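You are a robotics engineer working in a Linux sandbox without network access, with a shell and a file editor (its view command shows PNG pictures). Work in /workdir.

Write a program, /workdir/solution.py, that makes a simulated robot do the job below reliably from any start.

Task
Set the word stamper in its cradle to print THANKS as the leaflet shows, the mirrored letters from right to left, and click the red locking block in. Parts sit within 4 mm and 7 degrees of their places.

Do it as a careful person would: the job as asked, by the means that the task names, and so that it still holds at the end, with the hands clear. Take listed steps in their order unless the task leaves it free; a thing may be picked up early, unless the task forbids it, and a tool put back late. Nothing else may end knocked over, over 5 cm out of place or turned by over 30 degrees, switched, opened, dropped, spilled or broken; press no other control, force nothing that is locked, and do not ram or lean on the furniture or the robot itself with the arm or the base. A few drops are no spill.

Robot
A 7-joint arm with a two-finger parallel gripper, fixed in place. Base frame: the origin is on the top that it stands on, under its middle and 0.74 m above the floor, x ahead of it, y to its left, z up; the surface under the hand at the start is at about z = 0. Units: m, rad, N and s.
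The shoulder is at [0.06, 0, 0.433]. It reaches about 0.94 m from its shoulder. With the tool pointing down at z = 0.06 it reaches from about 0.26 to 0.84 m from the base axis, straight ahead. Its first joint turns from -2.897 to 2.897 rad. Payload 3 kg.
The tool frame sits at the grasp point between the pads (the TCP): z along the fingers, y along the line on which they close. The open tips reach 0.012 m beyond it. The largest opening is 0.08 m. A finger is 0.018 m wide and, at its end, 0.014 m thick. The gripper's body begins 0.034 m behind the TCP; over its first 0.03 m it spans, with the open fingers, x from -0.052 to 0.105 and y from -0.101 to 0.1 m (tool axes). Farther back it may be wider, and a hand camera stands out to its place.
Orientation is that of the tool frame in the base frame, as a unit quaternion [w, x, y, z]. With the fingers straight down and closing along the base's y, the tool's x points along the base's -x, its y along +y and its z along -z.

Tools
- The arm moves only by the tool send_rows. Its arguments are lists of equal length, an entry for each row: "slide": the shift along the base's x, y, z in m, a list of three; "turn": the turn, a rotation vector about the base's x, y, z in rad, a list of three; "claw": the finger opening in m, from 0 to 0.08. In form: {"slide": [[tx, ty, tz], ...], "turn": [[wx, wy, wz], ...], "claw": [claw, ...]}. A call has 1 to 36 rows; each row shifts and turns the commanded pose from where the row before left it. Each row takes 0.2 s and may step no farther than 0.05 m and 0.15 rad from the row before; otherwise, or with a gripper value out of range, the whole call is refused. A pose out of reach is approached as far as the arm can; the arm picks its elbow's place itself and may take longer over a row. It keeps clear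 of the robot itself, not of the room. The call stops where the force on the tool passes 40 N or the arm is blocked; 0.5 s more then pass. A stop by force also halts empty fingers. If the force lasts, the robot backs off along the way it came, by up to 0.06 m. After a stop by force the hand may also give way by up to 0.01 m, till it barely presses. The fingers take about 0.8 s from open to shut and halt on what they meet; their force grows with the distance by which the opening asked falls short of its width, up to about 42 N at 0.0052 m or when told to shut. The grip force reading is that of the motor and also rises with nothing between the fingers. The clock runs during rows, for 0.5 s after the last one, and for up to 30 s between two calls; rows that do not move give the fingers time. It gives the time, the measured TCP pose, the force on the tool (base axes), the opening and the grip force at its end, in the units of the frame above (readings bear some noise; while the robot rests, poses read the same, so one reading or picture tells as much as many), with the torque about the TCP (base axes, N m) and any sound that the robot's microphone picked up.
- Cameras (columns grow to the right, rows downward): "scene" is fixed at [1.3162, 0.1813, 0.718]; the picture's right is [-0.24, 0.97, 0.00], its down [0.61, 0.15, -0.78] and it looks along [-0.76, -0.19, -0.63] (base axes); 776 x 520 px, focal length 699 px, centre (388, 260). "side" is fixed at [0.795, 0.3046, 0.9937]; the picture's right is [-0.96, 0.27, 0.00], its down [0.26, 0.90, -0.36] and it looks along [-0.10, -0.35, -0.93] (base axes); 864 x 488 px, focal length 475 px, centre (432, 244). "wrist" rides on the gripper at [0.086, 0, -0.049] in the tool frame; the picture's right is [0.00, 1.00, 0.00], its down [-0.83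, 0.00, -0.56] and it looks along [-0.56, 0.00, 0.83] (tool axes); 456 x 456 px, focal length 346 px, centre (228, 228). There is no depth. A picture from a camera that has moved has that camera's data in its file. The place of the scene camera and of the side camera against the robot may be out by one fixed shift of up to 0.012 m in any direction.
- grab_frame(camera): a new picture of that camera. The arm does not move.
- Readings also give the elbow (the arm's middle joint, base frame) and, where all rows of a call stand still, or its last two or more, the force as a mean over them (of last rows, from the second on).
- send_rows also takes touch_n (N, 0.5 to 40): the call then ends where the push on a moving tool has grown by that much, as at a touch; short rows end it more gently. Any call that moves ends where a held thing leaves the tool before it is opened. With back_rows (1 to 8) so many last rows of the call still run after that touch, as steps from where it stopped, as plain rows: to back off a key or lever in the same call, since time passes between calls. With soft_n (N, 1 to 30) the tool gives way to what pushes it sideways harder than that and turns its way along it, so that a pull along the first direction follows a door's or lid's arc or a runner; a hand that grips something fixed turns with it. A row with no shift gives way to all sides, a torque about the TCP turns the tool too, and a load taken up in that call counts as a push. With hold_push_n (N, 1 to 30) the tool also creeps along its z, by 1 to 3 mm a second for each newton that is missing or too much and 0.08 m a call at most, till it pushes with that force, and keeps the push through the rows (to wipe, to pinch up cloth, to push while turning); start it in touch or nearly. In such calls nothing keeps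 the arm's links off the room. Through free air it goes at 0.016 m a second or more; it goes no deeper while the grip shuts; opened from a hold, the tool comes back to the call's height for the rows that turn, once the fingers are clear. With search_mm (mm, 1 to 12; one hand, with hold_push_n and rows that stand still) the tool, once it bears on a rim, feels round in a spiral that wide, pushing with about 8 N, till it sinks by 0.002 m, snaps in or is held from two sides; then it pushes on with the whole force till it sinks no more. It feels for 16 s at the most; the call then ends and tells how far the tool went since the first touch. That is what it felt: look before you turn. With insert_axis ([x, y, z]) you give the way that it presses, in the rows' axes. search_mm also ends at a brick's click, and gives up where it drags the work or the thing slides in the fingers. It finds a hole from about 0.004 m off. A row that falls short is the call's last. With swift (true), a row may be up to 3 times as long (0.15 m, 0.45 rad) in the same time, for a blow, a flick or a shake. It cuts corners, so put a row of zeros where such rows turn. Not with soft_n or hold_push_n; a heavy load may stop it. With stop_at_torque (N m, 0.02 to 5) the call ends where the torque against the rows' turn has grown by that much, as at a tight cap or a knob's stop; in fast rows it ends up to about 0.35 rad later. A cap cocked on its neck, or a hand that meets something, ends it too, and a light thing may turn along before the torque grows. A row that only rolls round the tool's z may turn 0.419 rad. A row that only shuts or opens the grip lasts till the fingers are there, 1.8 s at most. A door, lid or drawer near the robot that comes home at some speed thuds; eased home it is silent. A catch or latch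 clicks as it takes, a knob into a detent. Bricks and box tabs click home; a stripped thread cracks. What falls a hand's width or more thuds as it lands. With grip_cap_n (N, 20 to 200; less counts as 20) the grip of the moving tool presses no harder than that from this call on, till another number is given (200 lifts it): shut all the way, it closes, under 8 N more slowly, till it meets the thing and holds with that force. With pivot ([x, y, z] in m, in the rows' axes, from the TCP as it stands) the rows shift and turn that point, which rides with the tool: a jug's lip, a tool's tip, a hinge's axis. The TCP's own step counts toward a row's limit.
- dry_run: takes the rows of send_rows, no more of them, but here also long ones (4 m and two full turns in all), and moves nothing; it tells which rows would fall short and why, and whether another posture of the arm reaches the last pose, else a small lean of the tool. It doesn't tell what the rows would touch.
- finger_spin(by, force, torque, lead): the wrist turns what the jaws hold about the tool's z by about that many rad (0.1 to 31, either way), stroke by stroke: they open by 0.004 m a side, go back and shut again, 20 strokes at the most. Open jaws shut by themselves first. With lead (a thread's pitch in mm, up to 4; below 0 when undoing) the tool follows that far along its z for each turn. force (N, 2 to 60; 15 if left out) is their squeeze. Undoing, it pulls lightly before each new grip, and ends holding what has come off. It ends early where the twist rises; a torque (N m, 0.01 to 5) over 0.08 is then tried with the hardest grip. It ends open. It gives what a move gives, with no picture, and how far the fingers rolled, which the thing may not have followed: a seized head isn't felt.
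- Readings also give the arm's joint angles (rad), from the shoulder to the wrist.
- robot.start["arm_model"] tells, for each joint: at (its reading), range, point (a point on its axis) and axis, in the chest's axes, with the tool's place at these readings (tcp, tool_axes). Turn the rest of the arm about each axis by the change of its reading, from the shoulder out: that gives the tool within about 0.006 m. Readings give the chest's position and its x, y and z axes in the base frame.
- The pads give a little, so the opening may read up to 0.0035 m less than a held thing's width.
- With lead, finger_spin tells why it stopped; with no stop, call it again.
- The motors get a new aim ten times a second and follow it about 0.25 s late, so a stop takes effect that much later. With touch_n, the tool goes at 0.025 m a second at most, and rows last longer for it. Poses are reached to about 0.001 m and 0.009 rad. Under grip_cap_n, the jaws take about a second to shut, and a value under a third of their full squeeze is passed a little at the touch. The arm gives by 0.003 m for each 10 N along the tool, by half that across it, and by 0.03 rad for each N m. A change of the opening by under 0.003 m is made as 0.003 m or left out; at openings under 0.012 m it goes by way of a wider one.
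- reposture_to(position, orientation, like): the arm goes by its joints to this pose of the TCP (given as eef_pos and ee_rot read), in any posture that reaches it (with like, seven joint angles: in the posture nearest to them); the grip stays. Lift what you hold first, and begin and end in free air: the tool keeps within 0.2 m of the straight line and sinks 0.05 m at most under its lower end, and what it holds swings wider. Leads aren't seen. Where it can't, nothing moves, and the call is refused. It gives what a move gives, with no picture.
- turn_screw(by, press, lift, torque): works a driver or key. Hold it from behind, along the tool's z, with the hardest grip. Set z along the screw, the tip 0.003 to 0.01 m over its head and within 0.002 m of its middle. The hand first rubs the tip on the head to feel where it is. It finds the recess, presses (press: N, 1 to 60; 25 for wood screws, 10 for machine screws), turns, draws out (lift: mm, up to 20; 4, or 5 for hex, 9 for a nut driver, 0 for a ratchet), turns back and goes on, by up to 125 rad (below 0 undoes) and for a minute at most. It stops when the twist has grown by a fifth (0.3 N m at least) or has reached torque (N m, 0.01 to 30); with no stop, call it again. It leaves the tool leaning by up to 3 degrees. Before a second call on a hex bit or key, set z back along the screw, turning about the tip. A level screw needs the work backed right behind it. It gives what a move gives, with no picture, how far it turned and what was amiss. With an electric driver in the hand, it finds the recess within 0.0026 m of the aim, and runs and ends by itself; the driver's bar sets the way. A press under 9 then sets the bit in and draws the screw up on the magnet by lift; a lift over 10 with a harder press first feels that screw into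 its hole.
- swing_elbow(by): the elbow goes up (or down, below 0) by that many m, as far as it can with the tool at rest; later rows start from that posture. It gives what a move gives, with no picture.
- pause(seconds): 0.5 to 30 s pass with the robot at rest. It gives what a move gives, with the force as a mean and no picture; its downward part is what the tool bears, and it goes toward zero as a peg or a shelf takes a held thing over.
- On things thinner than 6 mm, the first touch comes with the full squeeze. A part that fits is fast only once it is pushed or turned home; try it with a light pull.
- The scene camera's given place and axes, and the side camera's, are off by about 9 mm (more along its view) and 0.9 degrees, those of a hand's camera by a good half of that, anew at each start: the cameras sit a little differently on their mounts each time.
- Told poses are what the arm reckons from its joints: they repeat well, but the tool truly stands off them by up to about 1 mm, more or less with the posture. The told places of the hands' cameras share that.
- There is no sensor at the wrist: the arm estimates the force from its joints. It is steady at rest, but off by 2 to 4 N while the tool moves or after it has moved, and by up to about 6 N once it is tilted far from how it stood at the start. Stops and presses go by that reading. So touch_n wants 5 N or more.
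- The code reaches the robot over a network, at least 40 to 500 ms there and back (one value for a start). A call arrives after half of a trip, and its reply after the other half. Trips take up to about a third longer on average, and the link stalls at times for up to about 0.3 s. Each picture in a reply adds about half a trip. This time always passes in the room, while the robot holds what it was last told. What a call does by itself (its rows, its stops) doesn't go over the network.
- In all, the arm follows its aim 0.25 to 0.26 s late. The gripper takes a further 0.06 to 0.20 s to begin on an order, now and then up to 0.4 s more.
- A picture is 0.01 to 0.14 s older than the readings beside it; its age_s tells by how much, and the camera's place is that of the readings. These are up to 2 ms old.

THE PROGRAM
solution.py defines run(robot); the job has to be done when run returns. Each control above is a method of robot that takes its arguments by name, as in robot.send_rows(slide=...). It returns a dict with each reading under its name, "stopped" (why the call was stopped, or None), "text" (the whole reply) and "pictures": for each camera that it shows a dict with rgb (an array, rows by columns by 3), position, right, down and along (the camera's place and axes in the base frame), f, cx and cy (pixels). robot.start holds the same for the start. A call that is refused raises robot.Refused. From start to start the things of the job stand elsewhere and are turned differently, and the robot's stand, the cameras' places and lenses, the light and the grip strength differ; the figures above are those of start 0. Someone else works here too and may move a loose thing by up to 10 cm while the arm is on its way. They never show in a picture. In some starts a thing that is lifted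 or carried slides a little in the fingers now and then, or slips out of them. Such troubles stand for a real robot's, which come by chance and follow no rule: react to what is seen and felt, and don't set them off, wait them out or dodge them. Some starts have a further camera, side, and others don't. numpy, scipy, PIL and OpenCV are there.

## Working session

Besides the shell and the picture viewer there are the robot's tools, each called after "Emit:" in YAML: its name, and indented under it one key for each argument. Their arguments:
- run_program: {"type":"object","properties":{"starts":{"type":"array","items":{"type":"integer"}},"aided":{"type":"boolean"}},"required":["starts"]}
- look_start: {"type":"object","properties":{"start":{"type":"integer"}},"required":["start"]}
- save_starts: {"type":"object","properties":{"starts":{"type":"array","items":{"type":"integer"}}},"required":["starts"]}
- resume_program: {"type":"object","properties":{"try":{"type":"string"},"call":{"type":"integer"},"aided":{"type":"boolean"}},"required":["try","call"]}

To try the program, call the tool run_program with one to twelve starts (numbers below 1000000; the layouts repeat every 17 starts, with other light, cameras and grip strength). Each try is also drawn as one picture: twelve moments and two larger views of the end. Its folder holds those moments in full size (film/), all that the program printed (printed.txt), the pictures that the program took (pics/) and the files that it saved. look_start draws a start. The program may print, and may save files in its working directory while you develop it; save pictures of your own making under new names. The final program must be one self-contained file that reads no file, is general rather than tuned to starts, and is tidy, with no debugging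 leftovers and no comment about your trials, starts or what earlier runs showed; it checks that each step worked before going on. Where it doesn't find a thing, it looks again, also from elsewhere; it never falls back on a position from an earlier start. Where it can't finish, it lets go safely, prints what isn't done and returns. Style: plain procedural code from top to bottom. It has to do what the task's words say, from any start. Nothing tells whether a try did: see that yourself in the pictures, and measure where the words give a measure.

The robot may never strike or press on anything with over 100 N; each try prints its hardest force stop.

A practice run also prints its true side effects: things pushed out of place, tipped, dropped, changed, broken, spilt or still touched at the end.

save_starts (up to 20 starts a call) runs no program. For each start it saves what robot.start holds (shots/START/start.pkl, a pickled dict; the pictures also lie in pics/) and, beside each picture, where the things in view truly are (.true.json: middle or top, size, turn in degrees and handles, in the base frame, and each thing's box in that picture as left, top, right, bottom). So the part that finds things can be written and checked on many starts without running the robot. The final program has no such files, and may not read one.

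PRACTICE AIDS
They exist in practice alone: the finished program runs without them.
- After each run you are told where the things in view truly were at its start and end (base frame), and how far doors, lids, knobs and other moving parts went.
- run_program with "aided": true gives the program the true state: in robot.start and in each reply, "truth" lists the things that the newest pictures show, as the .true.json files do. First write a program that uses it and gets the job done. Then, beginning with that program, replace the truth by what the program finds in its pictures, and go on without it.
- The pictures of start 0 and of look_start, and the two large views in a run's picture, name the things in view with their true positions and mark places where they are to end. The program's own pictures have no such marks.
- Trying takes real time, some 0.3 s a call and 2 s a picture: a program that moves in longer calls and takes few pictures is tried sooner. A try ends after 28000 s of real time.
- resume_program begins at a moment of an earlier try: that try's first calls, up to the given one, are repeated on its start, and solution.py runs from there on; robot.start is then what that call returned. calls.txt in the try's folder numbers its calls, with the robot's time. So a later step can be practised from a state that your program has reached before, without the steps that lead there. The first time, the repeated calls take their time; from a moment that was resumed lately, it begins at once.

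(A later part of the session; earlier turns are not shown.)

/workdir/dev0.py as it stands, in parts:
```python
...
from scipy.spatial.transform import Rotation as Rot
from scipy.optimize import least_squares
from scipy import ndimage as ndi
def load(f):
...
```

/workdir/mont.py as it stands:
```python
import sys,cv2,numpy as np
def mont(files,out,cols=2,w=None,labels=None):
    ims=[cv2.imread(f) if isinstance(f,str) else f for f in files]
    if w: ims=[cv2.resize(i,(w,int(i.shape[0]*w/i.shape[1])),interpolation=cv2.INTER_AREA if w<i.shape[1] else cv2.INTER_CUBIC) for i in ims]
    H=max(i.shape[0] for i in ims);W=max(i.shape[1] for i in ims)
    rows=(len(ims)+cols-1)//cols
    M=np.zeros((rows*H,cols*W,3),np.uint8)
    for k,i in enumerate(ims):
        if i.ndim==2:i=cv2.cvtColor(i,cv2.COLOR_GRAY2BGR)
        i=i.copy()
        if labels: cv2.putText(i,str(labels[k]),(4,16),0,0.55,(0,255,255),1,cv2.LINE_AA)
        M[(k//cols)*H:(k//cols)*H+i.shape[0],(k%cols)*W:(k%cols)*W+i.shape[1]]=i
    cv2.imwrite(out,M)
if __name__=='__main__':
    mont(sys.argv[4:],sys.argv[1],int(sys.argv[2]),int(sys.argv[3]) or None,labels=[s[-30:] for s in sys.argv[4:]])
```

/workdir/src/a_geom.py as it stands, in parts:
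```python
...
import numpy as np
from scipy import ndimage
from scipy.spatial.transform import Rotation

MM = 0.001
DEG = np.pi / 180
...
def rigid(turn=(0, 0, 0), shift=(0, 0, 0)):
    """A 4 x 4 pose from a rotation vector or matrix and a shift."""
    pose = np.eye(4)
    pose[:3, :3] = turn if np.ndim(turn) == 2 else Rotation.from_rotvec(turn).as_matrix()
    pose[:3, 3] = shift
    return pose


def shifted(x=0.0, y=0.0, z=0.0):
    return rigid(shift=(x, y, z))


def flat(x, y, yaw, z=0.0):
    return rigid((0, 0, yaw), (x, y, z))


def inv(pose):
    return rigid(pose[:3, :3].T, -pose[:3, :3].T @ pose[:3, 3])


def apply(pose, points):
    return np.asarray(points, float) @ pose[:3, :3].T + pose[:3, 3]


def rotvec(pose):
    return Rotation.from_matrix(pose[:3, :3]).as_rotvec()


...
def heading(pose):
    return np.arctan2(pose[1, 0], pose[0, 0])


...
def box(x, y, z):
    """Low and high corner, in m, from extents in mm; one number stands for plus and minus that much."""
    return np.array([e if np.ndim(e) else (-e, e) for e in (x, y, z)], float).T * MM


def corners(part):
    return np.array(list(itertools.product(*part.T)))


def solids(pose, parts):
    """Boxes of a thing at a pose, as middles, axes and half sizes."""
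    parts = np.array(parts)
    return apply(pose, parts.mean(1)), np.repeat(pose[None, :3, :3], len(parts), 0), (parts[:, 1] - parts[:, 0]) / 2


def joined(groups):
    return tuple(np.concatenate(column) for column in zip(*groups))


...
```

```bash
cd /workdir; d=$(ls -d runs/*/ | tail -1); cut -c1-280 $d/o.txt | sed "s/\['chest.*//; s/\['truth.*//"
```

```text
[ 0.68  0.51  0.42  0.    0.   -0.68] [0.663, -0.096, 0.012, 2.21, 0.002, 1.026, 0.674] 0.001   
[ 0.68  0.49  0.51 -0.    0.45 -0.  ] [0.663, 0.066, 0.014, 1.731, -0.002, 1.787, -0.003] 0.001   
[ 0.78  0.41  0.33  0.    0.5  -0.  ] [0.7, 0.016, 0.082, 2.271, -0.002, 1.351, 0.007] 0.0   
[ 0.78  0.66  0.33  0.    0.35 -0.  ] [0.747, 0.681, 0.049, 1.285, -0.026, 1.531, 0.014] 0.0   
[ 0.78  0.6   0.13 -0.    0.6  -0.  ] [0.742, 0.96, 0.054, 1.354, -0.04, 1.426, 0.019] 0.001   
[ 0.78  0.54  0.12  0.   -0.   -0.  ] [0.726, 0.545, 0.049, 2.234, -0.075, 0.363, 0.056] 0.002   
[0.74 0.56 0.12 0.   0.   1.61] [0.372, 0.625, 0.332, 2.135, -0.457, 0.449, -1.288] 0.0   
[0.78 0.58 0.12 0.   0.   3.14] [0.134, 0.768, 0.62, 2.018, -0.787, 0.609, -2.625] 0.001   
[ 0.78  0.53  0.13 -0.   -0.5   3.14] [0.243, 0.621, 0.393, 2.159, -2.344, 0.134, -1.087] 0.001   
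[ 0.8   0.56  0.12 -0.3   0.01  1.55] [0.525, 0.628, 0.311, 2.072, -0.857, 0.651, -0.826] 0.001   
[ 0.8   0.56  0.15 -0.3   0.01  1.55] [0.504, 0.567, 0.339, 2.098, -0.815, 0.679, -0.866] 0.001   
[ 0.79  0.71  0.15 -0.   -0.   -0.  ] [0.595, 0.899, 0.244, 1.468, -0.267, 0.812, 0.148] 0.001   
[ 0.79  0.71  0.12 -0.   -0.   -0.  ] [0.604, 0.96, 0.232, 1.443, -0.278, 0.773, 0.152] 0.002   
[ 0.79  0.71  0.15 -0.   -0.   -0.  ] [0.595, 0.895, 0.243, 1.477, -0.267, 0.803, 0.147] 0.001   
[ 0.71  0.76  0.15  0.   -0.3  -0.  ] [0.55, 0.941, 0.182, 1.484, -0.305, 0.436, 0.183] 0.001   
[ 0.71  0.76  0.11  0.   -0.3  -0.  ] [0.564, 1.026, 0.162, 1.436, -0.312, 0.396, 0.188] 0.002   
[ 0.71  0.76  0.15  0.   -0.3  -0.  ] [0.552, 0.941, 0.178, 1.484, -0.304, 0.436, 0.182] 0.001   
[ 0.99  0.5   0.15 -0.   -0.   -0.  ] [0.649, 0.426, 0.29, 2.381, -0.347, 0.363, 0.255] 0.001   
[ 0.99  0.5   0.12 -0.   -0.   -0.  ] [0.691, 0.513, 0.236, 2.351, -0.394, 0.307, 0.291] 0.002   
[ 0.99  0.5   0.15 -0.   -0.   -0.  ] [0.646, 0.426, 0.291, 2.381, -0.346, 0.365, 0.251] 0.001   
[ 0.99  0.49  0.15 -0.    0.6  -0.  ] [0.675, 0.658, 0.333, 1.909, -0.208, 1.22, 0.152] 0.001   
[ 0.99  0.49  0.1  -0.    0.6  -0.  ] [0.696, 0.775, 0.307, 1.868, -0.239, 1.148, 0.166] 0.001   
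[ 0.99  0.49  0.15 -0.    0.6  -0.  ] [0.675, 0.658, 0.333, 1.909, -0.208, 1.218, 0.152] 0.0   
[0.35 0.32 0.15 0.   0.   3.14] [-0.37, 0.18, 0.522, 2.89, -0.752, 0.129, -2.601] 0.001   
[0.35 0.32 0.12 0.   0.   3.14] [-0.117, 0.321, 0.209, 2.794, -1.119, 0.073, -2.29] 0.002   
[0.35 0.32 0.15 0.   0.   3.14] [-0.37, 0.18, 0.524, 2.89, -0.747, 0.131, -2.601] 0.001   
[ 0.58  0.26  0.15 -0.    0.    3.14] [-0.11, 0.099, 0.394, 3.028, -0.97, 0.042, -2.463] 0.001   
[ 0.58  0.26  0.12 -0.    0.    3.14] [0.183, 0.298, 0.045, 2.845, -1.646, 0.009, -1.843] 0.002   
[ 0.58  0.26  0.15 -0.    0.    3.14] [-0.005, 0.096, 0.305, 3.037, -0.899, 0.028, -2.52] 0.001   
[ 0.66  0.47  0.15  0.    0.6  -0.  ] [-0.002, 0.094, 0.3, 3.037, -0.906, 0.028, -2.513] 0.207 would fall short: row 1, 2, 3 (row 1: the arm would meet the robot's body; short by 0.019 m and 0.279 rad; another posture of the arm reaches the last pose)  
[ 0.66  0.47  0.1   0.    0.6  -0.  ] [0.593, 0.693, 0.068, 1.984, -0.054, 1.061, 0.038] 0.001   
[ 0.66  0.47  0.15  0.    0.6  -0.  ] [0.583, 0.571, 0.079, 2.025, -0.047, 1.141, 0.031] 0.001   
[ 0.8   0.39  0.15  0.   -0.   -0.  ] [0.668, 0.243, 0.096, 2.73, -0.145, 0.169, 0.103] 0.001   
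[ 0.8   0.39  0.12  0.   -0.   -0.  ] [0.712, 0.358, 0.044, 2.698, -0.182, 0.086, 0.134] 0.001   
[ 0.8   0.39  0.15  0.   -0.   -0.  ] [0.661, 0.244, 0.101, 2.728, -0.148, 0.171, 0.105] 0.002   
[0.82 0.32 0.15 0.   0.   3.14] [-0.04, 0.213, 0.627, 2.873, -0.916, 0.162, -2.484] 0.001   
[0.82 0.32 0.12 0.   0.   3.14] [0.161, 0.356, 0.375, 2.772, -1.285, 0.138, -2.173] 0.001   
[0.82 0.32 0.15 0.   0.   3.14] [-0.024, 0.213, 0.613, 2.873, -0.913, 0.159, -2.484] 0.002   
[ 0.59  0.66  0.15 -0.   -0.   -0.  ] [0.564, 0.75, 0.03, 1.731, -0.03, 0.66, 0.019] 0.002   
[ 0.59  0.66  0.11 -0.   -0.   -0.  ] [0.56, 0.826, 0.028, 1.702, -0.035, 0.613, 0.016] 0.001   
[ 0.59  0.66  0.15 -0.   -0.   -0.  ] [0.557, 0.744, 0.031, 1.737, -0.035, 0.661, 0.016] 0.001   
[ 1.04  0.67  0.15 -0.   -0.   -0.  ] [0.894, 0.75, 0.154, 1.735, -0.173, 0.667, 0.106] 0.001   
[ 1.04  0.67  0.15 -0.   -0.   -0.  ] [0.892, 0.75, 0.155, 1.735, -0.171, 0.667, 0.106] 0.001   
93.3 time: 95.1
eef_pos: [0.3704, 0.391, 0.2498]
ee_rot: [0.003, -0.434, 0.901, 0.0]
wrist_force: [0.5, -1.0, 1.4]
ft_torque: [0.06, 0.12, -0.04]
opening: 0.08
grasp_force: 0.1
joint angles: [0.763, 0.157, 0.134, 2.405, -0.042, 0.576, 0.031]
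elbow: [0.1471, 0.098, 0.732]
chest position: [0.0001, -0.0002, 0.433]
chest axes: [[1.0, -0.0001, 0.0], [0.0001, 1.0, 0.0], [0.0, 0.0, 1.0]]
```

```bash
cd /workdir; python3 - <<'E'
import glob
from mont import mont
f=[]
for s in (2,8,13):
    g=sorted(glob.glob(f'runs/006_start{s}/pics/*wrist.png'))[1:]
    f+=[g[0],g[1],g[2],g[4]]
mont(f,'v/a.png',4)
E
```

```text
(no output)
```

View /workdir/v/a.png

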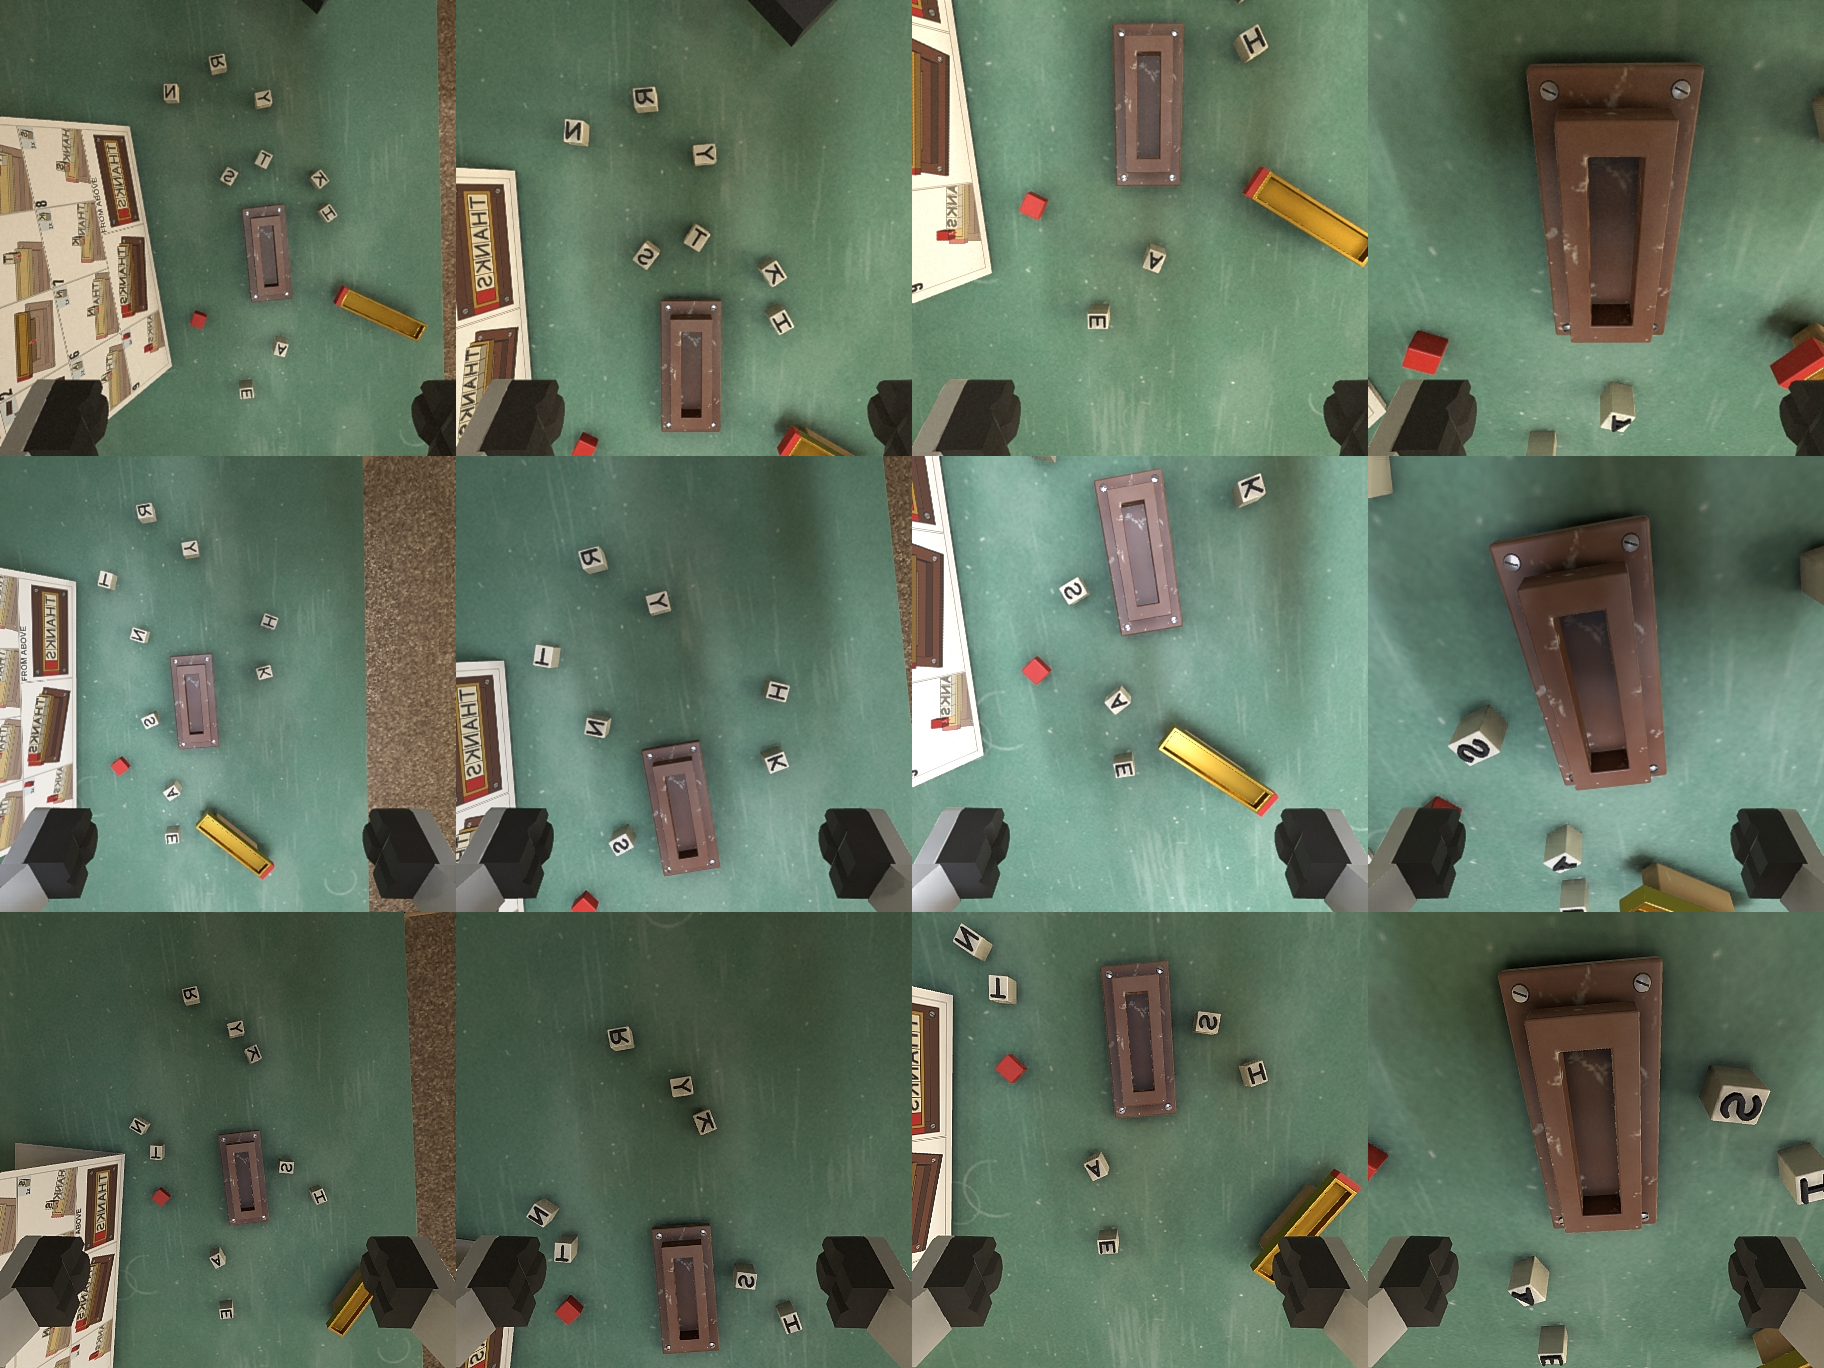

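```bash
cd /workdir; cat > src/b_shapes.py <<'E'


def hidden(points, eye, boxes):
    """Which points the boxes hide from the eye."""
    middle, axes, half = boxes
    start = np.einsum("nmi,mij->nmj", points[:, None] - middle, axes)
    ray = np.einsum("mi,mij->mj", eye - middle, axes) - start + 1e-12
    one, other = (0.05 * MM - half - start) / ray, (half - 0.05 * MM - start) / ray
    near, far = np.minimum(one, other).max(2), np.maximum(one, other).min(2)
    return ((near < far) & (far > 0) & (near < 1)).any(1)


# ---------------------------------------------------------------- the things and the hand

def shape(parts, hollow=None, bevel=0.0, spacing=1.0):
    """A thing made of boxes, the last of them with a hollow open to the top, and points along its edges."""
    rows = []
    for part in parts + ([] if hollow is None else [hollow]):
        for along, sides in itertools.product(range(3), itertools.product((0, 1), repeat=2)):
            across = [axis for axis in range(3) if axis != along]
            faces = np.eye(3)[across] * (2 * np.array(sides) - 1)[:, None] * (part is not hollow)
            for step in np.arange(part[0, along] + 1.5 * MM, part[1, along] - 1.4 * MM, spacing * MM):
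                point = np.full(3, step)
                point[across] = part[sides, across]
                rows.append((point, np.eye(3)[along], faces))
    walls = list(parts)
    if hollow is not None:
        whole = walls.pop()
        for axis, side in ((0, 0), (0, 1), (1, 0), (1, 1), (2, 0)):
            wall = whole.copy()
            wall[1 - side, axis] = hollow[side, axis]
            if wall[1, axis] > wall[0, axis]:
                walls.append(wall)
    points, tangents, faces = map(np.array, zip(*rows))
    return SimpleNamespace(parts=parts, walls=walls, points=points, tangents=tangents, faces=faces, bevel=bevel * MM)


SLOT = box(51.5, 12, (12, 30))
TROUGH = box(69.6, 12.6, (34, 44))
CRADLE = shape([box(82, 36, (0, 12)), box(66, 24, (12, 30))], SLOT, spacing=2)
CHANNEL = shape([box(50, 11, (0, 30)), box((-81.5, 73.5), 16.5, (30, 44))], TROUGH, spacing=2)
LOCK = shape([box(8, 12, 11.5)], bevel=1.0, spacing=0.7)
LETTER = shape([box(10, 12, 13)], bevel=0.8, spacing=0.7)

DOWN = rigid((0, np.pi, 0))
CAMERA = rigid((0, -0.5979, 0), (0.086, 0, -0.049)) @ flat(0, 0, np.pi / 2)
HAND = [box(30, 104, (-120, -35)), box((-55, -30), 25, (-88, -45)), box((70, 108), 18, (-90, -48)),
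        box((30, 80), 8, (-100, -75)), box(50, 50, (-270, -110)), box(75, 75, (-165, -115))]


def fingers(opening):
    inner = opening / 2 / MM
    return [box(x, sorted((side * (inner + near), side * (inner + far))), z) for side in (-1, 1)
            for x, near, far, z in ((9.3, 0, 14.5, (-8, 12)), (10, 4, 21, (-16, -8)), (11, 6, 28, (-36, -16)))]
E
cat > src/c_vision.py <<'E'


# ---------------------------------------------------------------- pictures and fitting

def prepare(shot, opening):
    """A hand camera picture with the tool's pose and the colour maps that the searches use."""
    axes = Rotation.from_matrix(np.stack([shot["right"], shot["down"], shot["along"]], 1)).as_matrix()
    rgb = shot["rgb"].astype(np.float32)
    lab = cv2.cvtColor(rgb / 255, cv2.COLOR_RGB2Lab) * np.float32([1, 1.5, 1.5])
    return SimpleNamespace(tool=rigid(axes, shot["position"]) @ inv(CAMERA), opening=opening, f=shot["f"],
                           centre=np.array([shot["cx"], shot["cy"]]) - 0.5, size=np.array(rgb.shape[1::-1]),
                           lab=cv2.GaussianBlur(lab, (0, 0), 0.6), rgb=rgb)


def project(pic, mount, points):
    seen = apply(inv(pic.tool @ mount), points)
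    return seen[..., :2] / np.maximum(seen[..., 2:], 1e-3) * pic.f + pic.centre


def on_plane(pic, mount, pixels, height):
    eye = pic.tool @ mount
    rays = np.insert((np.asarray(pixels, float) - pic.centre) / pic.f, 2, 1, axis=-1) @ eye[:3, :3].T
    return eye[:3, 3] + rays * (height - eye[2, 3]) / np.minimum(rays[..., 2:], -1e-3)


def sample(image, pixels, outside=0.0):
    grid = np.clip(pixels, -1e4, 1e4).astype(np.float32)
    return cv2.remap(image, grid, None, cv2.INTER_LINEAR, borderValue=(outside,) * 3)


def edge_terms(pic, mount, model, pose, span, cover=None):
    """Looks for the model's edges within span pixels of where the pose puts them.

    Gives the offsets in pixels, their weights, and their derivatives by a twist of the thing and of the camera.
    """
    in_camera = inv(pic.tool @ mount) @ pose
    eye = inv(in_camera)[:3, 3]
    sight = eye - model.points
    facing = np.einsum("nki,ni->nk", model.faces, sight) > 0
    outline = facing[:, 0] != facing[:, 1]
    corner = model.faces.sum(1)
    sideways = np.cross(sight, model.tangents)
    sideways *= np.sign((sideways * corner).sum(1))[:, None] / np.linalg.norm(sideways, axis=1)[:, None]
    points = model.points + model.bevel * (np.where(outline[:, None], sideways, corner / np.sqrt(2)) - corner)
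    seen = apply(in_camera, points)
    depth = np.maximum(seen[:, 2:], 1e-3)
    pixels = seen[:, :2] / depth * pic.f + pic.centre
    blockers = [solids(inv(pose) @ pic.tool, fingers(pic.opening)), solids(np.eye(4), model.walls)]
    keep = (pixels > 3).all(1) & (pixels < pic.size - 4).all(1) & (outline | (span <= 4))
    keep[keep] = ~hidden(model.points[keep], eye, joined(blockers))
    if cover is not None:
        keep[keep] = ~hidden(apply(pose, model.points[keep]), apply(pose, eye), cover)
    if keep.sum() < 10:
        return np.zeros(0), np.zeros(0), np.zeros((0, 6)), np.zeros((0, 6))
    points, seen, depth, pixels = points[keep], seen[keep], depth[keep], pixels[keep]
    plane = np.cross(seen, model.tangents[keep] @ in_camera[:3, :3].T)
    plane /= np.linalg.norm(plane[:, :2], axis=1)[:, None]
    normal = plane[:, :2]
    steps = np.arange(-span - 1, span + 1.01, 0.25)
    line = pixels[:, None] + steps[:, None] * normal[:, None]
    profile = sum(sample(pic.lab, np.clip(line + k * (normal[:, ::-1] * [1, -1])[:, None], 0, pic.size - 1))
                  for k in (-1.5, -0.5, 0.5, 1.5)) / 4
    strength = np.linalg.norm(profile[:, 6:] - profile[:, :-6], axis=2)
    steps = steps[3:-3]
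    peak = (strength[:, 1:-1] >= strength[:, :-2]) & (strength[:, 1:-1] >= strength[:, 2:])
    merit = peak * strength[:, 1:-1] * np.exp(-0.5 * (steps[1:-1] / span) ** 2)
    best, rows = merit.argmax(1) + 1, np.arange(len(points))
    before, top, after = (strength[rows, best + k] for k in (-1, 0, 1))
    offset = steps[best] + 0.25 * np.clip(0.5 * (before - after) / np.minimum(before - 2 * top + after, -1e-6), -1, 1)
    weight = np.clip((top - 2) / 6, 0, 1) * peak.any(1)
    pull = plane * pic.f / depth
    own = pull @ in_camera[:3, :3]
    return offset, weight, np.hstack([own, np.cross(points, own)]), -np.hstack([pull, np.cross(seen, pull)])


def robust_step(offset, weight, jacobian, span, slack, drift):
    """The step that best explains the offsets, with the sum of all steps held near zero within slack."""
    step = np.zeros(len(slack))
    for scale in (1.0, 0.5, 0.25, 0.25):
        trust = weight / (1 + ((offset - jacobian @ step) / max(0.4, span * scale)) ** 2) / (3 + span ** 2 / 2)
        normal = jacobian.T @ (trust[:, None] * jacobian) + np.diag(slack ** -2.0)
        step = np.linalg.solve(normal, jacobian.T @ (trust * offset) - drift / slack ** 2)
    return step


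def agreement(offset, weight):
    return float(np.mean((np.abs(offset) < 1.2) * np.minimum(1, 2 * weight))) if len(offset) else 0.0


ON_BENCH = np.array([20 * MM, 20 * MM, 0.3 * MM, 0.001, 0.001, 0.3])


def refine(pics, mount, model, pose, spans, slack=ON_BENCH, frame=np.eye(3), cover=None):
    """Moves the pose till the model's edges lie on the pictures' edges; slack is along the axes of frame.

    Gives the pose and the share of the edges that are found in place.
    """
    drift = np.zeros(6)
    for span in spans:
        terms = [edge_terms(pic, mount, model, pose, span, cover) for pic in pics]
        offset, weight, jacobian, _ = joined(terms)
        basis = np.kron(np.eye(2), pose[:3, :3].T @ frame)
        step = robust_step(offset, weight, jacobian @ basis, span, slack, drift)
        drift += step
        twist = basis @ step
        pose = pose @ rigid(twist[3:], twist[:3])
    return pose, agreement(offset - jacobian @ twist, weight)


def calibrate(pics, mount, cradle):
    """The camera's true place on the hand and the cradle's pose, from pictures of it from several sides."""
    slack = np.array([20 * MM, 20 * MM, 1 * MM, 0.003, 0.003, 0.1] + [10 * MM] * 3 + [0.015] * 3)
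    drift = np.zeros(12)
    for span in (14, 10, 7, 5, 4, 3, 2, 2, 2):
        offset, weight, by_thing, by_camera = joined([edge_terms(pic, mount, CRADLE, cradle, span) for pic in pics])
        step = robust_step(offset, weight, np.hstack([by_thing, by_camera]), span, slack, drift)
        drift += step
        cradle, mount = cradle @ rigid(step[3:6], step[:3]), mount @ rigid(step[9:], step[6:9])
    return mount, cradle, agreement(offset, weight)
E
cat > dv.py <<'E'
import glob,json,pickle,sys,time
for _f in sorted(glob.glob('/workdir/src/[a-e]_*.py')): exec(compile(open(_f).read(),_f,'exec'))
from mont import mont
np.set_printoptions(precision=2,suppress=True,linewidth=170)
def load(f,opening=0.08):
    d=json.load(open(f.replace('.png','.json'))); d['rgb']=cv2.imread(f)[:,:,::-1].copy(); p=prepare(d,opening); p.file=f; return p
def v6(T): return np.r_[T[:3,3]*1000,rotvec(T)/DEG]
def draw(pic,mount,items,z=2,cover=None):
    im=cv2.resize(np.uint8(pic.rgb[:,:,::-1]),None,fx=z,fy=z,interpolation=cv2.INTER_CUBIC)
    for model,pose in items:
        eye=(pic.tool@mount)[:3,3];P=apply(pose,model.points)[::2]
        ok=~hidden(P,eye,solids(pose,model.walls))
        for u in project(pic,mount,P[ok]):
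            if np.abs(u).max()<2000: cv2.circle(im,tuple((((u+.5)*z-.5)*16).astype(int)),10,(255,0,255),-1,cv2.LINE_AA,4)
    return im
def tpose(t):
    c=t['centre'];return flat(c[0],c[1],t['yaw']*DEG)
E
cat > t1.py <<'E'
from dv import *
for s in (2,8,13):
    d=f'runs/006_start{s}';L=json.load(open(d+'/log.json'));P=[load(f) for f in sorted(glob.glob(d+'/pics/*wrist.png'))[1:]]
    cr=tpose(L['truth']['stamper cradle'])
    t=time.time()
    m,c,q=calibrate(P[:3],CAMERA,cr);print(s,v6(inv(CAMERA)@m),v6(inv(cr)@c),round(q,2))
    m,c,q=calibrate(P[:9],m,c);print(s,v6(inv(CAMERA)@m),v6(inv(cr)@c),round(q,2))
    m,c,q=calibrate(P[3:9],m,c);print(s,v6(inv(CAMERA)@m),v6(inv(cr)@c),round(q,2),time.time()-t)
    for p in P[3:9]:
        o,q=refine([p],m,CRADLE,c,(3,2,2),np.array([.01,.01,.01,.1,.1,.1]));print('    ',v6(inv(c)@o),round(q,2))
    pickle.dump((m,c),open(d+'/cal.pkl','wb'))
E
python3 t1.py
```

```text
2 [-10.93   0.91  11.31   0.39  -0.24   0.07] [-6.82  1.74 -0.3   0.05 -0.08 -0.02] 0.9
2 [-7.73  1.92 11.53  0.48 -0.38  0.05] [-7.11 -0.38  0.89  0.23 -0.05  0.01] 0.64
2 [-7.69 -4.16  7.8   0.56 -0.38  0.46] [ 0.35 -0.37  1.29  0.34 -0.02 -0.34] 0.87 0.8427817821502686
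     [ 0.2   0.1   0.07  0.66  0.06 -0.09] 0.99
     [-0.02  0.15  0.13  0.32  0.07  0.02] 0.93
     [-0.08 -0.39 -0.36 -0.55 -0.26  0.17] 0.74
     [ 0.01  0.06 -0.29 -0.16  0.16  0.12] 0.88
     [-0.01  0.05  0.39  0.25 -0.09  0.  ] 0.94
     [-0.26 -0.19  0.19 -0.08 -0.06 -0.  ] 0.85
8 [ 5.43 -1.05 -1.64  0.18  0.38 -0.3 ] [-5.13 -7.07 -0.51  0.02 -0.08  0.06] 0.9
8 [ 4.59  1.64 -4.03  0.41  0.36 -0.32] [-5.32 -6.01  1.29  0.1  -0.06  0.1 ] 0.67
8 [ 5.12  3.78 -5.32  0.95  0.23 -0.57] [-5.31 -6.01  2.1   0.26 -0.06  0.35] 0.56 0.8516945838928223
     [-0.31  0.2  -0.55  1.41 -0.6  -0.  ] 0.94
     [ 1.08 -0.23  1.25 -0.16 -0.63 -0.23] 0.91
     [ 1.78 -1.12 -1.01 -0.68  0.35 -0.23] 0.66
     [-1.2   0.56  2.36  2.43 -0.29 -0.15] 0.32
     [-0.48  0.33  0.82  1.34 -3.32 -0.29] 0.35
     [ 1.22 -0.42 -2.23  0.    0.01 -0.08] 0.74
13 [-1.97  6.29 -0.21  0.08 -0.42  0.09] [-1.06  3.75 -0.31  0.05 -0.08 -0.08] 0.95
13 [ 2.1   5.26 -1.75  0.12 -0.56  0.06] [ 0.25  0.67  0.5   0.27 -0.04 -0.05] 0.91
13 [ 2.72  5.18 -1.81  0.09 -0.74  0.13] [ 0.24  0.69  0.54  0.35  0.04 -0.17] 0.89 0.9426021575927734
     [-0.13 -0.14  0.26  0.13 -0.07  0.04] 0.95
     [ 0.25  0.06 -0.16 -0.4  -0.1  -0.05] 0.92
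     [ 0.14 -0.99 -0.4  -0.77  0.16 -0.13] 0.75
     [ 0.1   0.09 -0.14  0.26  0.04 -0.08] 0.93
     [-0.02  0.   -0.03  0.15 -0.3   0.08] 0.98
     [-0.21  0.04 -0.15  0.04  0.13 -0.01] 0.9
```

```bash
cd /workdir; cat > t2.py <<'E'
from dv import *
F=[]
for s,ks in ((2,(1,2,4)),(8,(0,2,4)),(13,(1,2,7))):
    g=sorted(glob.glob(f'runs/006_start{s}/pics/*wrist.png'))[1:];F+=[g[k] for k in ks]
F+=['runs/004_start3/pics/'+x for x in sorted(f.split('/')[-1] for f in glob.glob('runs/004_start3/pics/*wrist.png'))[11:12]]
ims=[]
import matplotlib
E
cat > t2.py <<'E'
from dv import *
F=[]
for s,ks in ((2,(2,)),(8,(2,4)),(13,(2,))):
    g=sorted(glob.glob(f'runs/006_start{s}/pics/*wrist.png'))[1:];F+=[g[k] for k in ks]
F+=sorted(glob.glob('runs/004_start3/pics/*wrist.png'))[11:12]
A=[];B=[];C=[]
for f in F:
    p=load(f);l=np.log(cv2.GaussianBlur(p.rgb,(0,0),0.8)+8)
    u=l[...,0]-l[...,1];v=l[...,2]-l[...,1]
    g=u<np.percentile(u,40);print(np.median(u[g]),np.median(v[g]),np.median(l[...,1][g]))
    cm=lambda x:cv2.applyColorMap(np.uint8(np.clip(x,0,1)*255),cv2.COLORMAP_TURBO)
    A.append(np.uint8(p.rgb[...,::-1]));B.append(cm((u+0.5)/1.0));C.append(cm((v+0.7)/1.0))
bar=cm(np.tile(np.linspace(0,1,400),(14,1)))
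for k in range(11): bar[:,min(399,k*40)]=255
B[0][:14,:400]=bar
mont(A+B+C,'v/a.png',5,380)
for s in [0,1,2,3,4,5,6,7,8,9,10,11,12,13,14,16]:
    p=load(f'shots/{s}/pics/000_wrist.png');l=np.log(cv2.GaussianBlur(p.rgb,(0,0),0.8)+8);u=l[...,0]-l[...,1];v=l[...,2]-l[...,1]
    g=u<np.percentile(u,40);print(s,np.round([np.median(u[g]),np.median(v[g]),np.exp(np.median(l[...,1][g]))],2),end='; ')
E
python3 t2.py
```

```text
-0.2555592 -0.21390557 5.043993
-0.27060556 -0.10393834 5.163432
-0.26920843 -0.10205817 4.9730864
-0.24414873 -0.19386911 4.8491135
-0.28349972 -0.17385912 4.752365
0 [ -0.17  -0.25 116.8 ]; 1 [-0.16 -0.3  86.11]; 2 [ -0.24  -0.2  114.32]; 3 [-0.32 -0.14 78.04]; 4 [ -0.27  -0.14 144.27]; 5 [ -0.26  -0.2  109.92]; 6 [ -0.18  -0.24 167.19]; 7 [ -0.21  -0.27 139.83]; 8 [ -0.27  -0.11 158.23]; 9 [ -0.26  -0.24 111.78]; 10 [-0.29 -0.16 90.76]; 11 [-0.24 -0.21 90.99]; 12 [ -0.26  -0.22 128.11]; 13 [ -0.24  -0.19 128.03]; 14 [ -0.24  -0.17 170.69]; 16 [ -0.25  -0.2  122.19]; 
```

View /workdir/v/a.png

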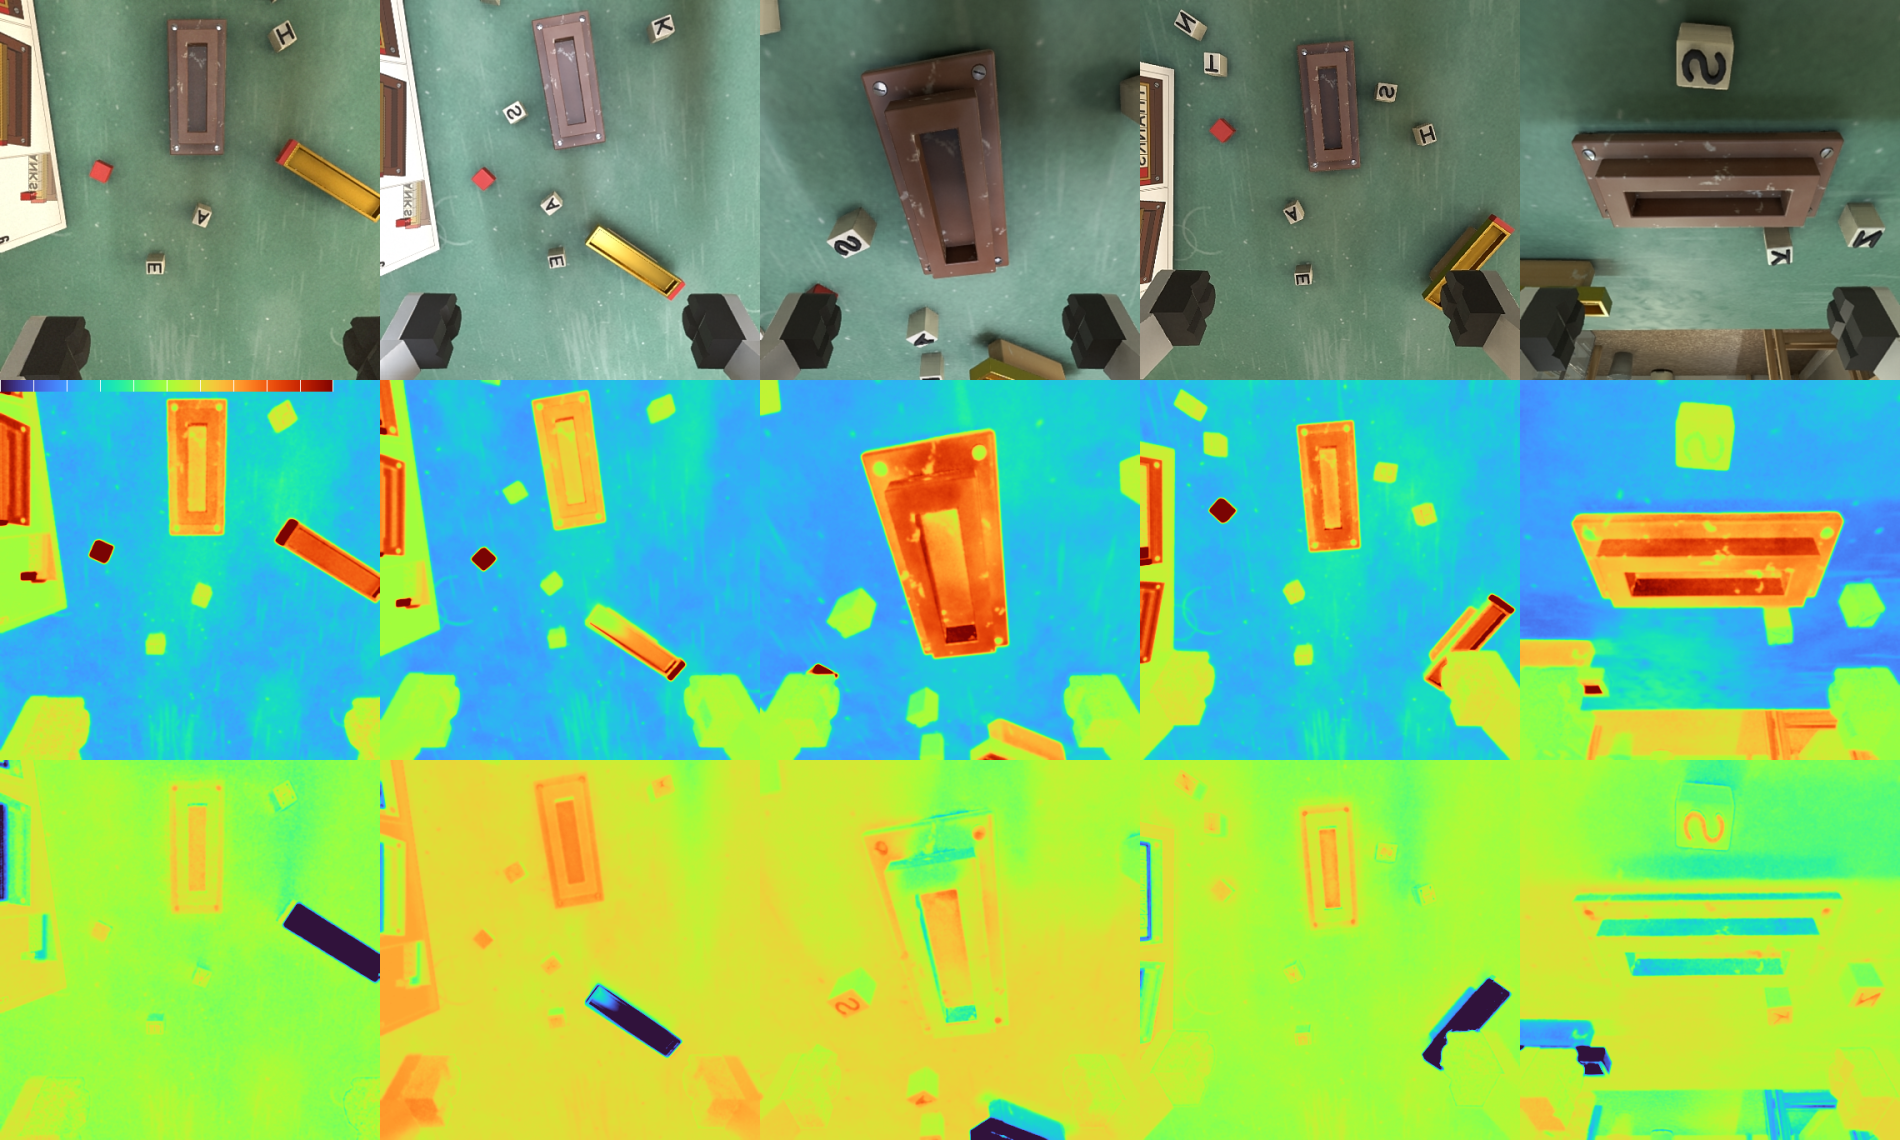

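```bash
cd /workdir; python3 - <<'E'
s=open('src/c_vision.py').read()
s=s[:s.index('def calibrate(')]
s=s.replace('''    return SimpleNamespace(tool=rigid(axes, shot["position"]) @ inv(CAMERA), opening=opening, f=shot["f"],
                           centre=np.array([shot["cx"], shot["cy"]]) - 0.5, size=np.array(rgb.shape[1::-1]),
                           lab=cv2.GaussianBlur(lab, (0, 0), 0.6), rgb=rgb)
''','''    red, green, blue = cv2.split(np.log(cv2.GaussianBlur(rgb, (0, 0), 0.8) + 8))
    if tint is None:
        greenest = red - green < np.percentile(red - green, 40)
        tint = np.median((red - green)[greenest]), np.median((blue - green)[greenest])
    return SimpleNamespace(tool=rigid(axes, shot["position"]) @ inv(CAMERA), opening=opening, f=shot["f"],
                           centre=np.array([shot["cx"], shot["cy"]]) - 0.5, size=np.array(rgb.shape[1::-1]),
                           lab=cv2.GaussianBlur(lab, (0, 0), 0.6), grey=rgb.mean(2), tint=tint,
                           redness=red - green - tint[0], yellowness=green - blue + tint[1])
''').replace("def prepare(shot, opening):","def prepare(shot, opening, tint):").replace(
'"""A hand camera picture with the tool\'s pose and the colour maps that the searches use."""','"""A hand camera picture with the tool\'s pose, and its colours measured against the green of the bench (tint)."""')
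s+='''def silhouette(pic, mount, pose, parts, grow=0.0):
    mask = np.zeros(pic.grey.shape, np.uint8)
    for part in parts:
        pixels = project(pic, mount, apply(pose, corners(part + [[-grow], [grow]])))
        cv2.fillConvexPoly(mask, cv2.convexHull(np.int32(np.clip(pixels, -2e4, 2e4) * 16)), 1, shift=4)
    return mask > 0


def overlap(pic, mount, model, pose, evidence, reach):
    """Slides a thing over the bench by up to reach pixels till its silhouette covers the most evidence."""
    mask = silhouette(pic, mount, pose, model.parts)
    left, top, width, height = cv2.boundingRect(np.uint8(mask))
    if width == 0:
        return 0.0, pose
    field = np.pad(evidence, reach)[top:top + height + 2 * reach, left:left + width + 2 * reach]
    score = cv2.matchTemplate(field, np.float32(mask[top:top + height, left:left + width]), cv2.TM_CCORR)
    _, best, _, place = cv2.minMaxLoc(score)
    middle = apply(pose, model.parts[-1].mean(0))
    moved = on_plane(pic, mount, project(pic, mount, middle) + place - reach, middle[2])
    return best, shifted(*(moved - middle)) @ pose


def blobs(mask, least, most=np.inf):
    """The connected patches of a mask whose size lies between these numbers of pixels, largest first."""
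    count, labels, stats, _ = cv2.connectedComponentsWithStats(np.uint8(mask), connectivity=4)
    sizes = stats[:, cv2.CC_STAT_AREA]
    return [labels == k for k in np.argsort(-sizes) if k and least <= sizes[k] <= most]


def pixels_of(mask):
    return np.argwhere(mask)[:, ::-1].astype(float)


def footprint(pic, mount, mask, height):
    """Pose, length and width of the least rectangle round a patch that lies at this height."""
    ground = on_plane(pic, mount, cv2.convexHull(np.int32(pixels_of(mask)))[:, 0], height)
    (x, y), (a, b), turn = cv2.minAreaRect(np.float32(ground[:, :2]))
    return flat(x, y, (turn + 90 * (b > a)) * DEG), max(a, b), min(a, b)


def things_mask(pic):
    return cv2.morphologyEx(np.uint8(pic.redness > 0.2), cv2.MORPH_OPEN, np.ones((3, 3), np.uint8)) > 0


def evidence_for(pic, mask):
    return np.float32(mask) - np.float32(pic.redness < 0.2)
'''
open('src/c_vision.py','w').write(s)
s=open('src/a_geom.py').read()
s=s.replace("from scipy import ndimage\n","from scipy.optimize import least_squares\n")
open('src/a_geom.py','w').write(s)
s=open('dv.py').read()
s=s.replace("def load(f,opening=0.08):","def load(f,opening=0.08,tint=None):").replace("p=prepare(d,opening); p.file=f;","p=prepare(d,opening,tint); p.file=f; p.rgb=d['rgb'];")
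s+='''
def loadrun(d):
    F=sorted(glob.glob(d+'/pics/*wrist.png'))[1:];t=load(F[0]).tint
    return [load(f,tint=t) for f in F]
'''
open('dv.py','w').write(s)
E
cat > src/d_find.py <<'E'


# ---------------------------------------------------------------- finding the things

LOOSE = np.array([15 * MM] * 3 + [0.03, 0.03, 0.1])


def find_cradle(pic, mount):
    brown = (pic.redness > 0.34) & (pic.yellowness < 0.35)
    for patch in blobs(cv2.morphologyEx(np.uint8(brown), cv2.MORPH_CLOSE, np.ones((5, 5), np.uint8)), 600):
        guess, length, width = footprint(pic, mount, patch, 0.012)
        if 0.14 < length < 0.2 and 0.06 < width < 0.1:
            pose, found = refine([pic], mount, CRADLE, guess, (6, 4, 3, 2, 2), LOOSE)
            if found > 0.6:
                return flat(*pose[:2, 3], heading(pose))
    return None


def sight_cradle(pic, mount, guess):
    """The cradle's pose in the frame of a camera whose place is only roughly known."""
    _, pose = overlap(pic, mount, CRADLE, guess, evidence_for(pic, pic.redness > 0.34), 50)
    pose, found = refine([pic], mount, CRADLE, pose, (12, 8, 6, 4, 3, 2, 2, 2), LOOSE)
    return inv(pic.tool @ mount) @ pose if found > 0.65 else None


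def calibrate(sightings, cradle):
    """The camera's place on the hand and the cradle's pose that best explain all (tool, cradle in camera) pairs.

    Also gives the misfit in m.
    """
    marks = corners(box(70, 28, (12, 30)))
    slack = np.array([8 * MM] * 3 + [0.012] * 3 + [20 * MM, 20 * MM, 1 * MM, 0.004, 0.004, 0.1])

    def unpack(x):
        return CAMERA @ rigid(x[3:6], x[:3]), cradle @ rigid(x[9:], x[6:9])

    def misfit(x):
        mount, pose = unpack(x)
        errors = []
        for tool, seen in sightings:
            told, shown = apply(inv(tool @ mount) @ pose, marks), apply(seen, marks)
            errors.append((told[:, :2] / told[:, 2:] - shown[:, :2] / shown[:, 2:]).ravel() / 0.004)
        return np.concatenate(errors + [x / slack])

    fit = least_squares(misfit, np.zeros(12), x_scale=slack, loss="soft_l1")
    return *unpack(fit.x), np.sqrt(np.mean(fit.fun[:-12] ** 2)) * 0.004 * 0.2
E
cat > t1.py <<'E'
from dv import *
for s in (2,8,13):
    d=f'runs/006_start{s}';L=json.load(open(d+'/log.json'));P=loadrun(d)
    cr=tpose(L['truth']['stamper cradle'])
    t=time.time()
    c0=find_cradle(P[0],CAMERA)
    if (inv(cr)@c0)[0,0]<0:c0=c0@flat(0,0,np.pi)
    print(s,v6(inv(cr)@c0))
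    S=[];m,c=CAMERA,c0
    for p in P[3:9]:
        o=sight_cradle(p,m,c)
        if o is None: print('none');continue
        S.append((p.tool,o));m,c,q=calibrate(S,c0);print('   ',v6(inv(CAMERA)@m),v6(inv(cr)@c),round(q*1000,2))
    for tool,o in S: print('       ',v6(inv(c)@tool@m@o))
    print(time.time()-t)
    pickle.dump((m,c),open(d+'/cal.pkl','wb'))
E
python3 t1.py
```

```text
2 [-12.09 -12.75   0.     0.     0.     0.05]
    [0.37 0.94 9.14 0.14 0.17 0.  ] [ -6.05 -10.48   0.09   0.02   0.02   0.05] 0.11
    [ 0.4  -5.26  7.82  0.37 -0.18  0.04] [ 0.92 -9.22  1.25  0.08  0.03  0.12] 0.21
    [-8.14 -4.03  7.61  0.54 -0.24  0.07] [ 0.31 -0.52  1.38  0.06  0.03  0.08] 0.19
    [-8.15 -4.22  7.56  0.48 -0.26  0.07] [ 0.29 -0.45  1.4   0.05  0.06  0.09] 0.18
    [-7.98 -4.31  7.79  0.49 -0.31  0.16] [ 0.34 -0.44  1.26  0.07  0.03 -0.01] 0.19
    [-8.03 -4.57  7.96  0.43 -0.28  0.15] [ 0.31 -0.47  1.16  0.07  0.04 -0.01] 0.21
        [ 0.24  0.13  0.06  0.81  0.11 -0.11]
        [-0.05  0.26  0.12  0.66  0.13  0.  ]
        [-0.04 -0.31 -0.37 -0.36 -0.21  0.14]
        [ 0.12  0.17 -0.3   0.02 -0.02  0.1 ]
        [ 0.04  0.22  0.38  0.56 -0.26 -0.01]
        [-0.2  -0.1   0.16  0.07 -0.12  0.  ]
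0.4324791431427002
8 [-8.52  3.43  0.    0.    0.    0.01]
    [-0.66  0.67 -3.65  0.1   0.49 -0.  ] [-5.   -1.51 -0.05  0.05  0.   -0.23] 0.23
    [-0.56 -2.21 -3.69  0.25  0.33 -0.06] [-1.46 -1.47  0.01  0.04  0.02 -0.21] 0.22
    [-1.36 -3.22 -3.99  0.3   0.32 -0.02] [-0.1  -0.88 -0.12  0.   -0.01 -0.24] 0.2
    [-1.68 -3.16 -4.06  0.27  0.35 -0.1 ] [-0.26 -0.66 -0.01  0.05  0.01 -0.19] 0.22
    [-1.52 -3.07 -4.46  0.19  0.31 -0.16] [-0.45 -0.68  0.55  0.08  0.06 -0.14] 0.28
    [-1.74 -3.05 -4.46  0.2   0.38 -0.18] [-0.48 -0.69  0.52  0.07  0.07 -0.09] 0.26
        [-0.18  0.41  0.21  1.46 -0.01  0.03]
        [ 0.15  0.16 -0.27 -0.16  0.03 -0.04]
        [ 0.17 -0.57 -0.1  -0.55  0.1  -0.04]
        [ 0.3   0.29 -0.22  0.52 -0.16 -0.04]
        [-0.39  0.24  0.01  1.03 -0.41  0.04]
        [-0.14 -0.17 -0.12 -0.2  -0.    0.07]
0.39972758293151855
13 [ 2.39 -3.47  0.    0.    0.    0.06]
    [ 0.55  0.31 -1.04  0.01 -0.05 -0.  ] [ 4.61 -0.21 -0.02 -0.01  0.    0.  ] 0.03
    [ 0.76  4.8  -1.   -0.04 -0.47 -0.11] [ 0.08  1.68 -0.1  -0.    0.01  0.14] 0.17
    [ 2.1   4.56 -1.39  0.07 -0.46 -0.14] [ 0.67  0.26 -0.16 -0.03 -0.02  0.17] 0.19
    [ 1.71  4.58 -1.41  0.01 -0.43 -0.23] [ 0.42  0.49 -0.01  0.02  0.    0.24] 0.24
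    [ 1.9   4.67 -1.63 -0.01 -0.5  -0.22] [0.32 0.53 0.28 0.04 0.03 0.22] 0.23
    [ 1.76  4.85 -1.73  0.02 -0.44 -0.24] [0.28 0.56 0.35 0.05 0.04 0.25] 0.23
        [-0.13 -0.16  0.35  0.15  0.02 -0.01]
        [ 0.21  0.18 -0.1  -0.12 -0.03 -0.  ]
        [ 0.12 -0.82 -0.34 -0.5   0.12 -0.07]
        [ 0.06  0.23 -0.08  0.55 -0.03 -0.03]
        [-0.1   0.26  0.07  0.63 -0.36  0.05]
        [-0.19  0.21 -0.08  0.24 -0.04  0.02]
0.399646520614624
```

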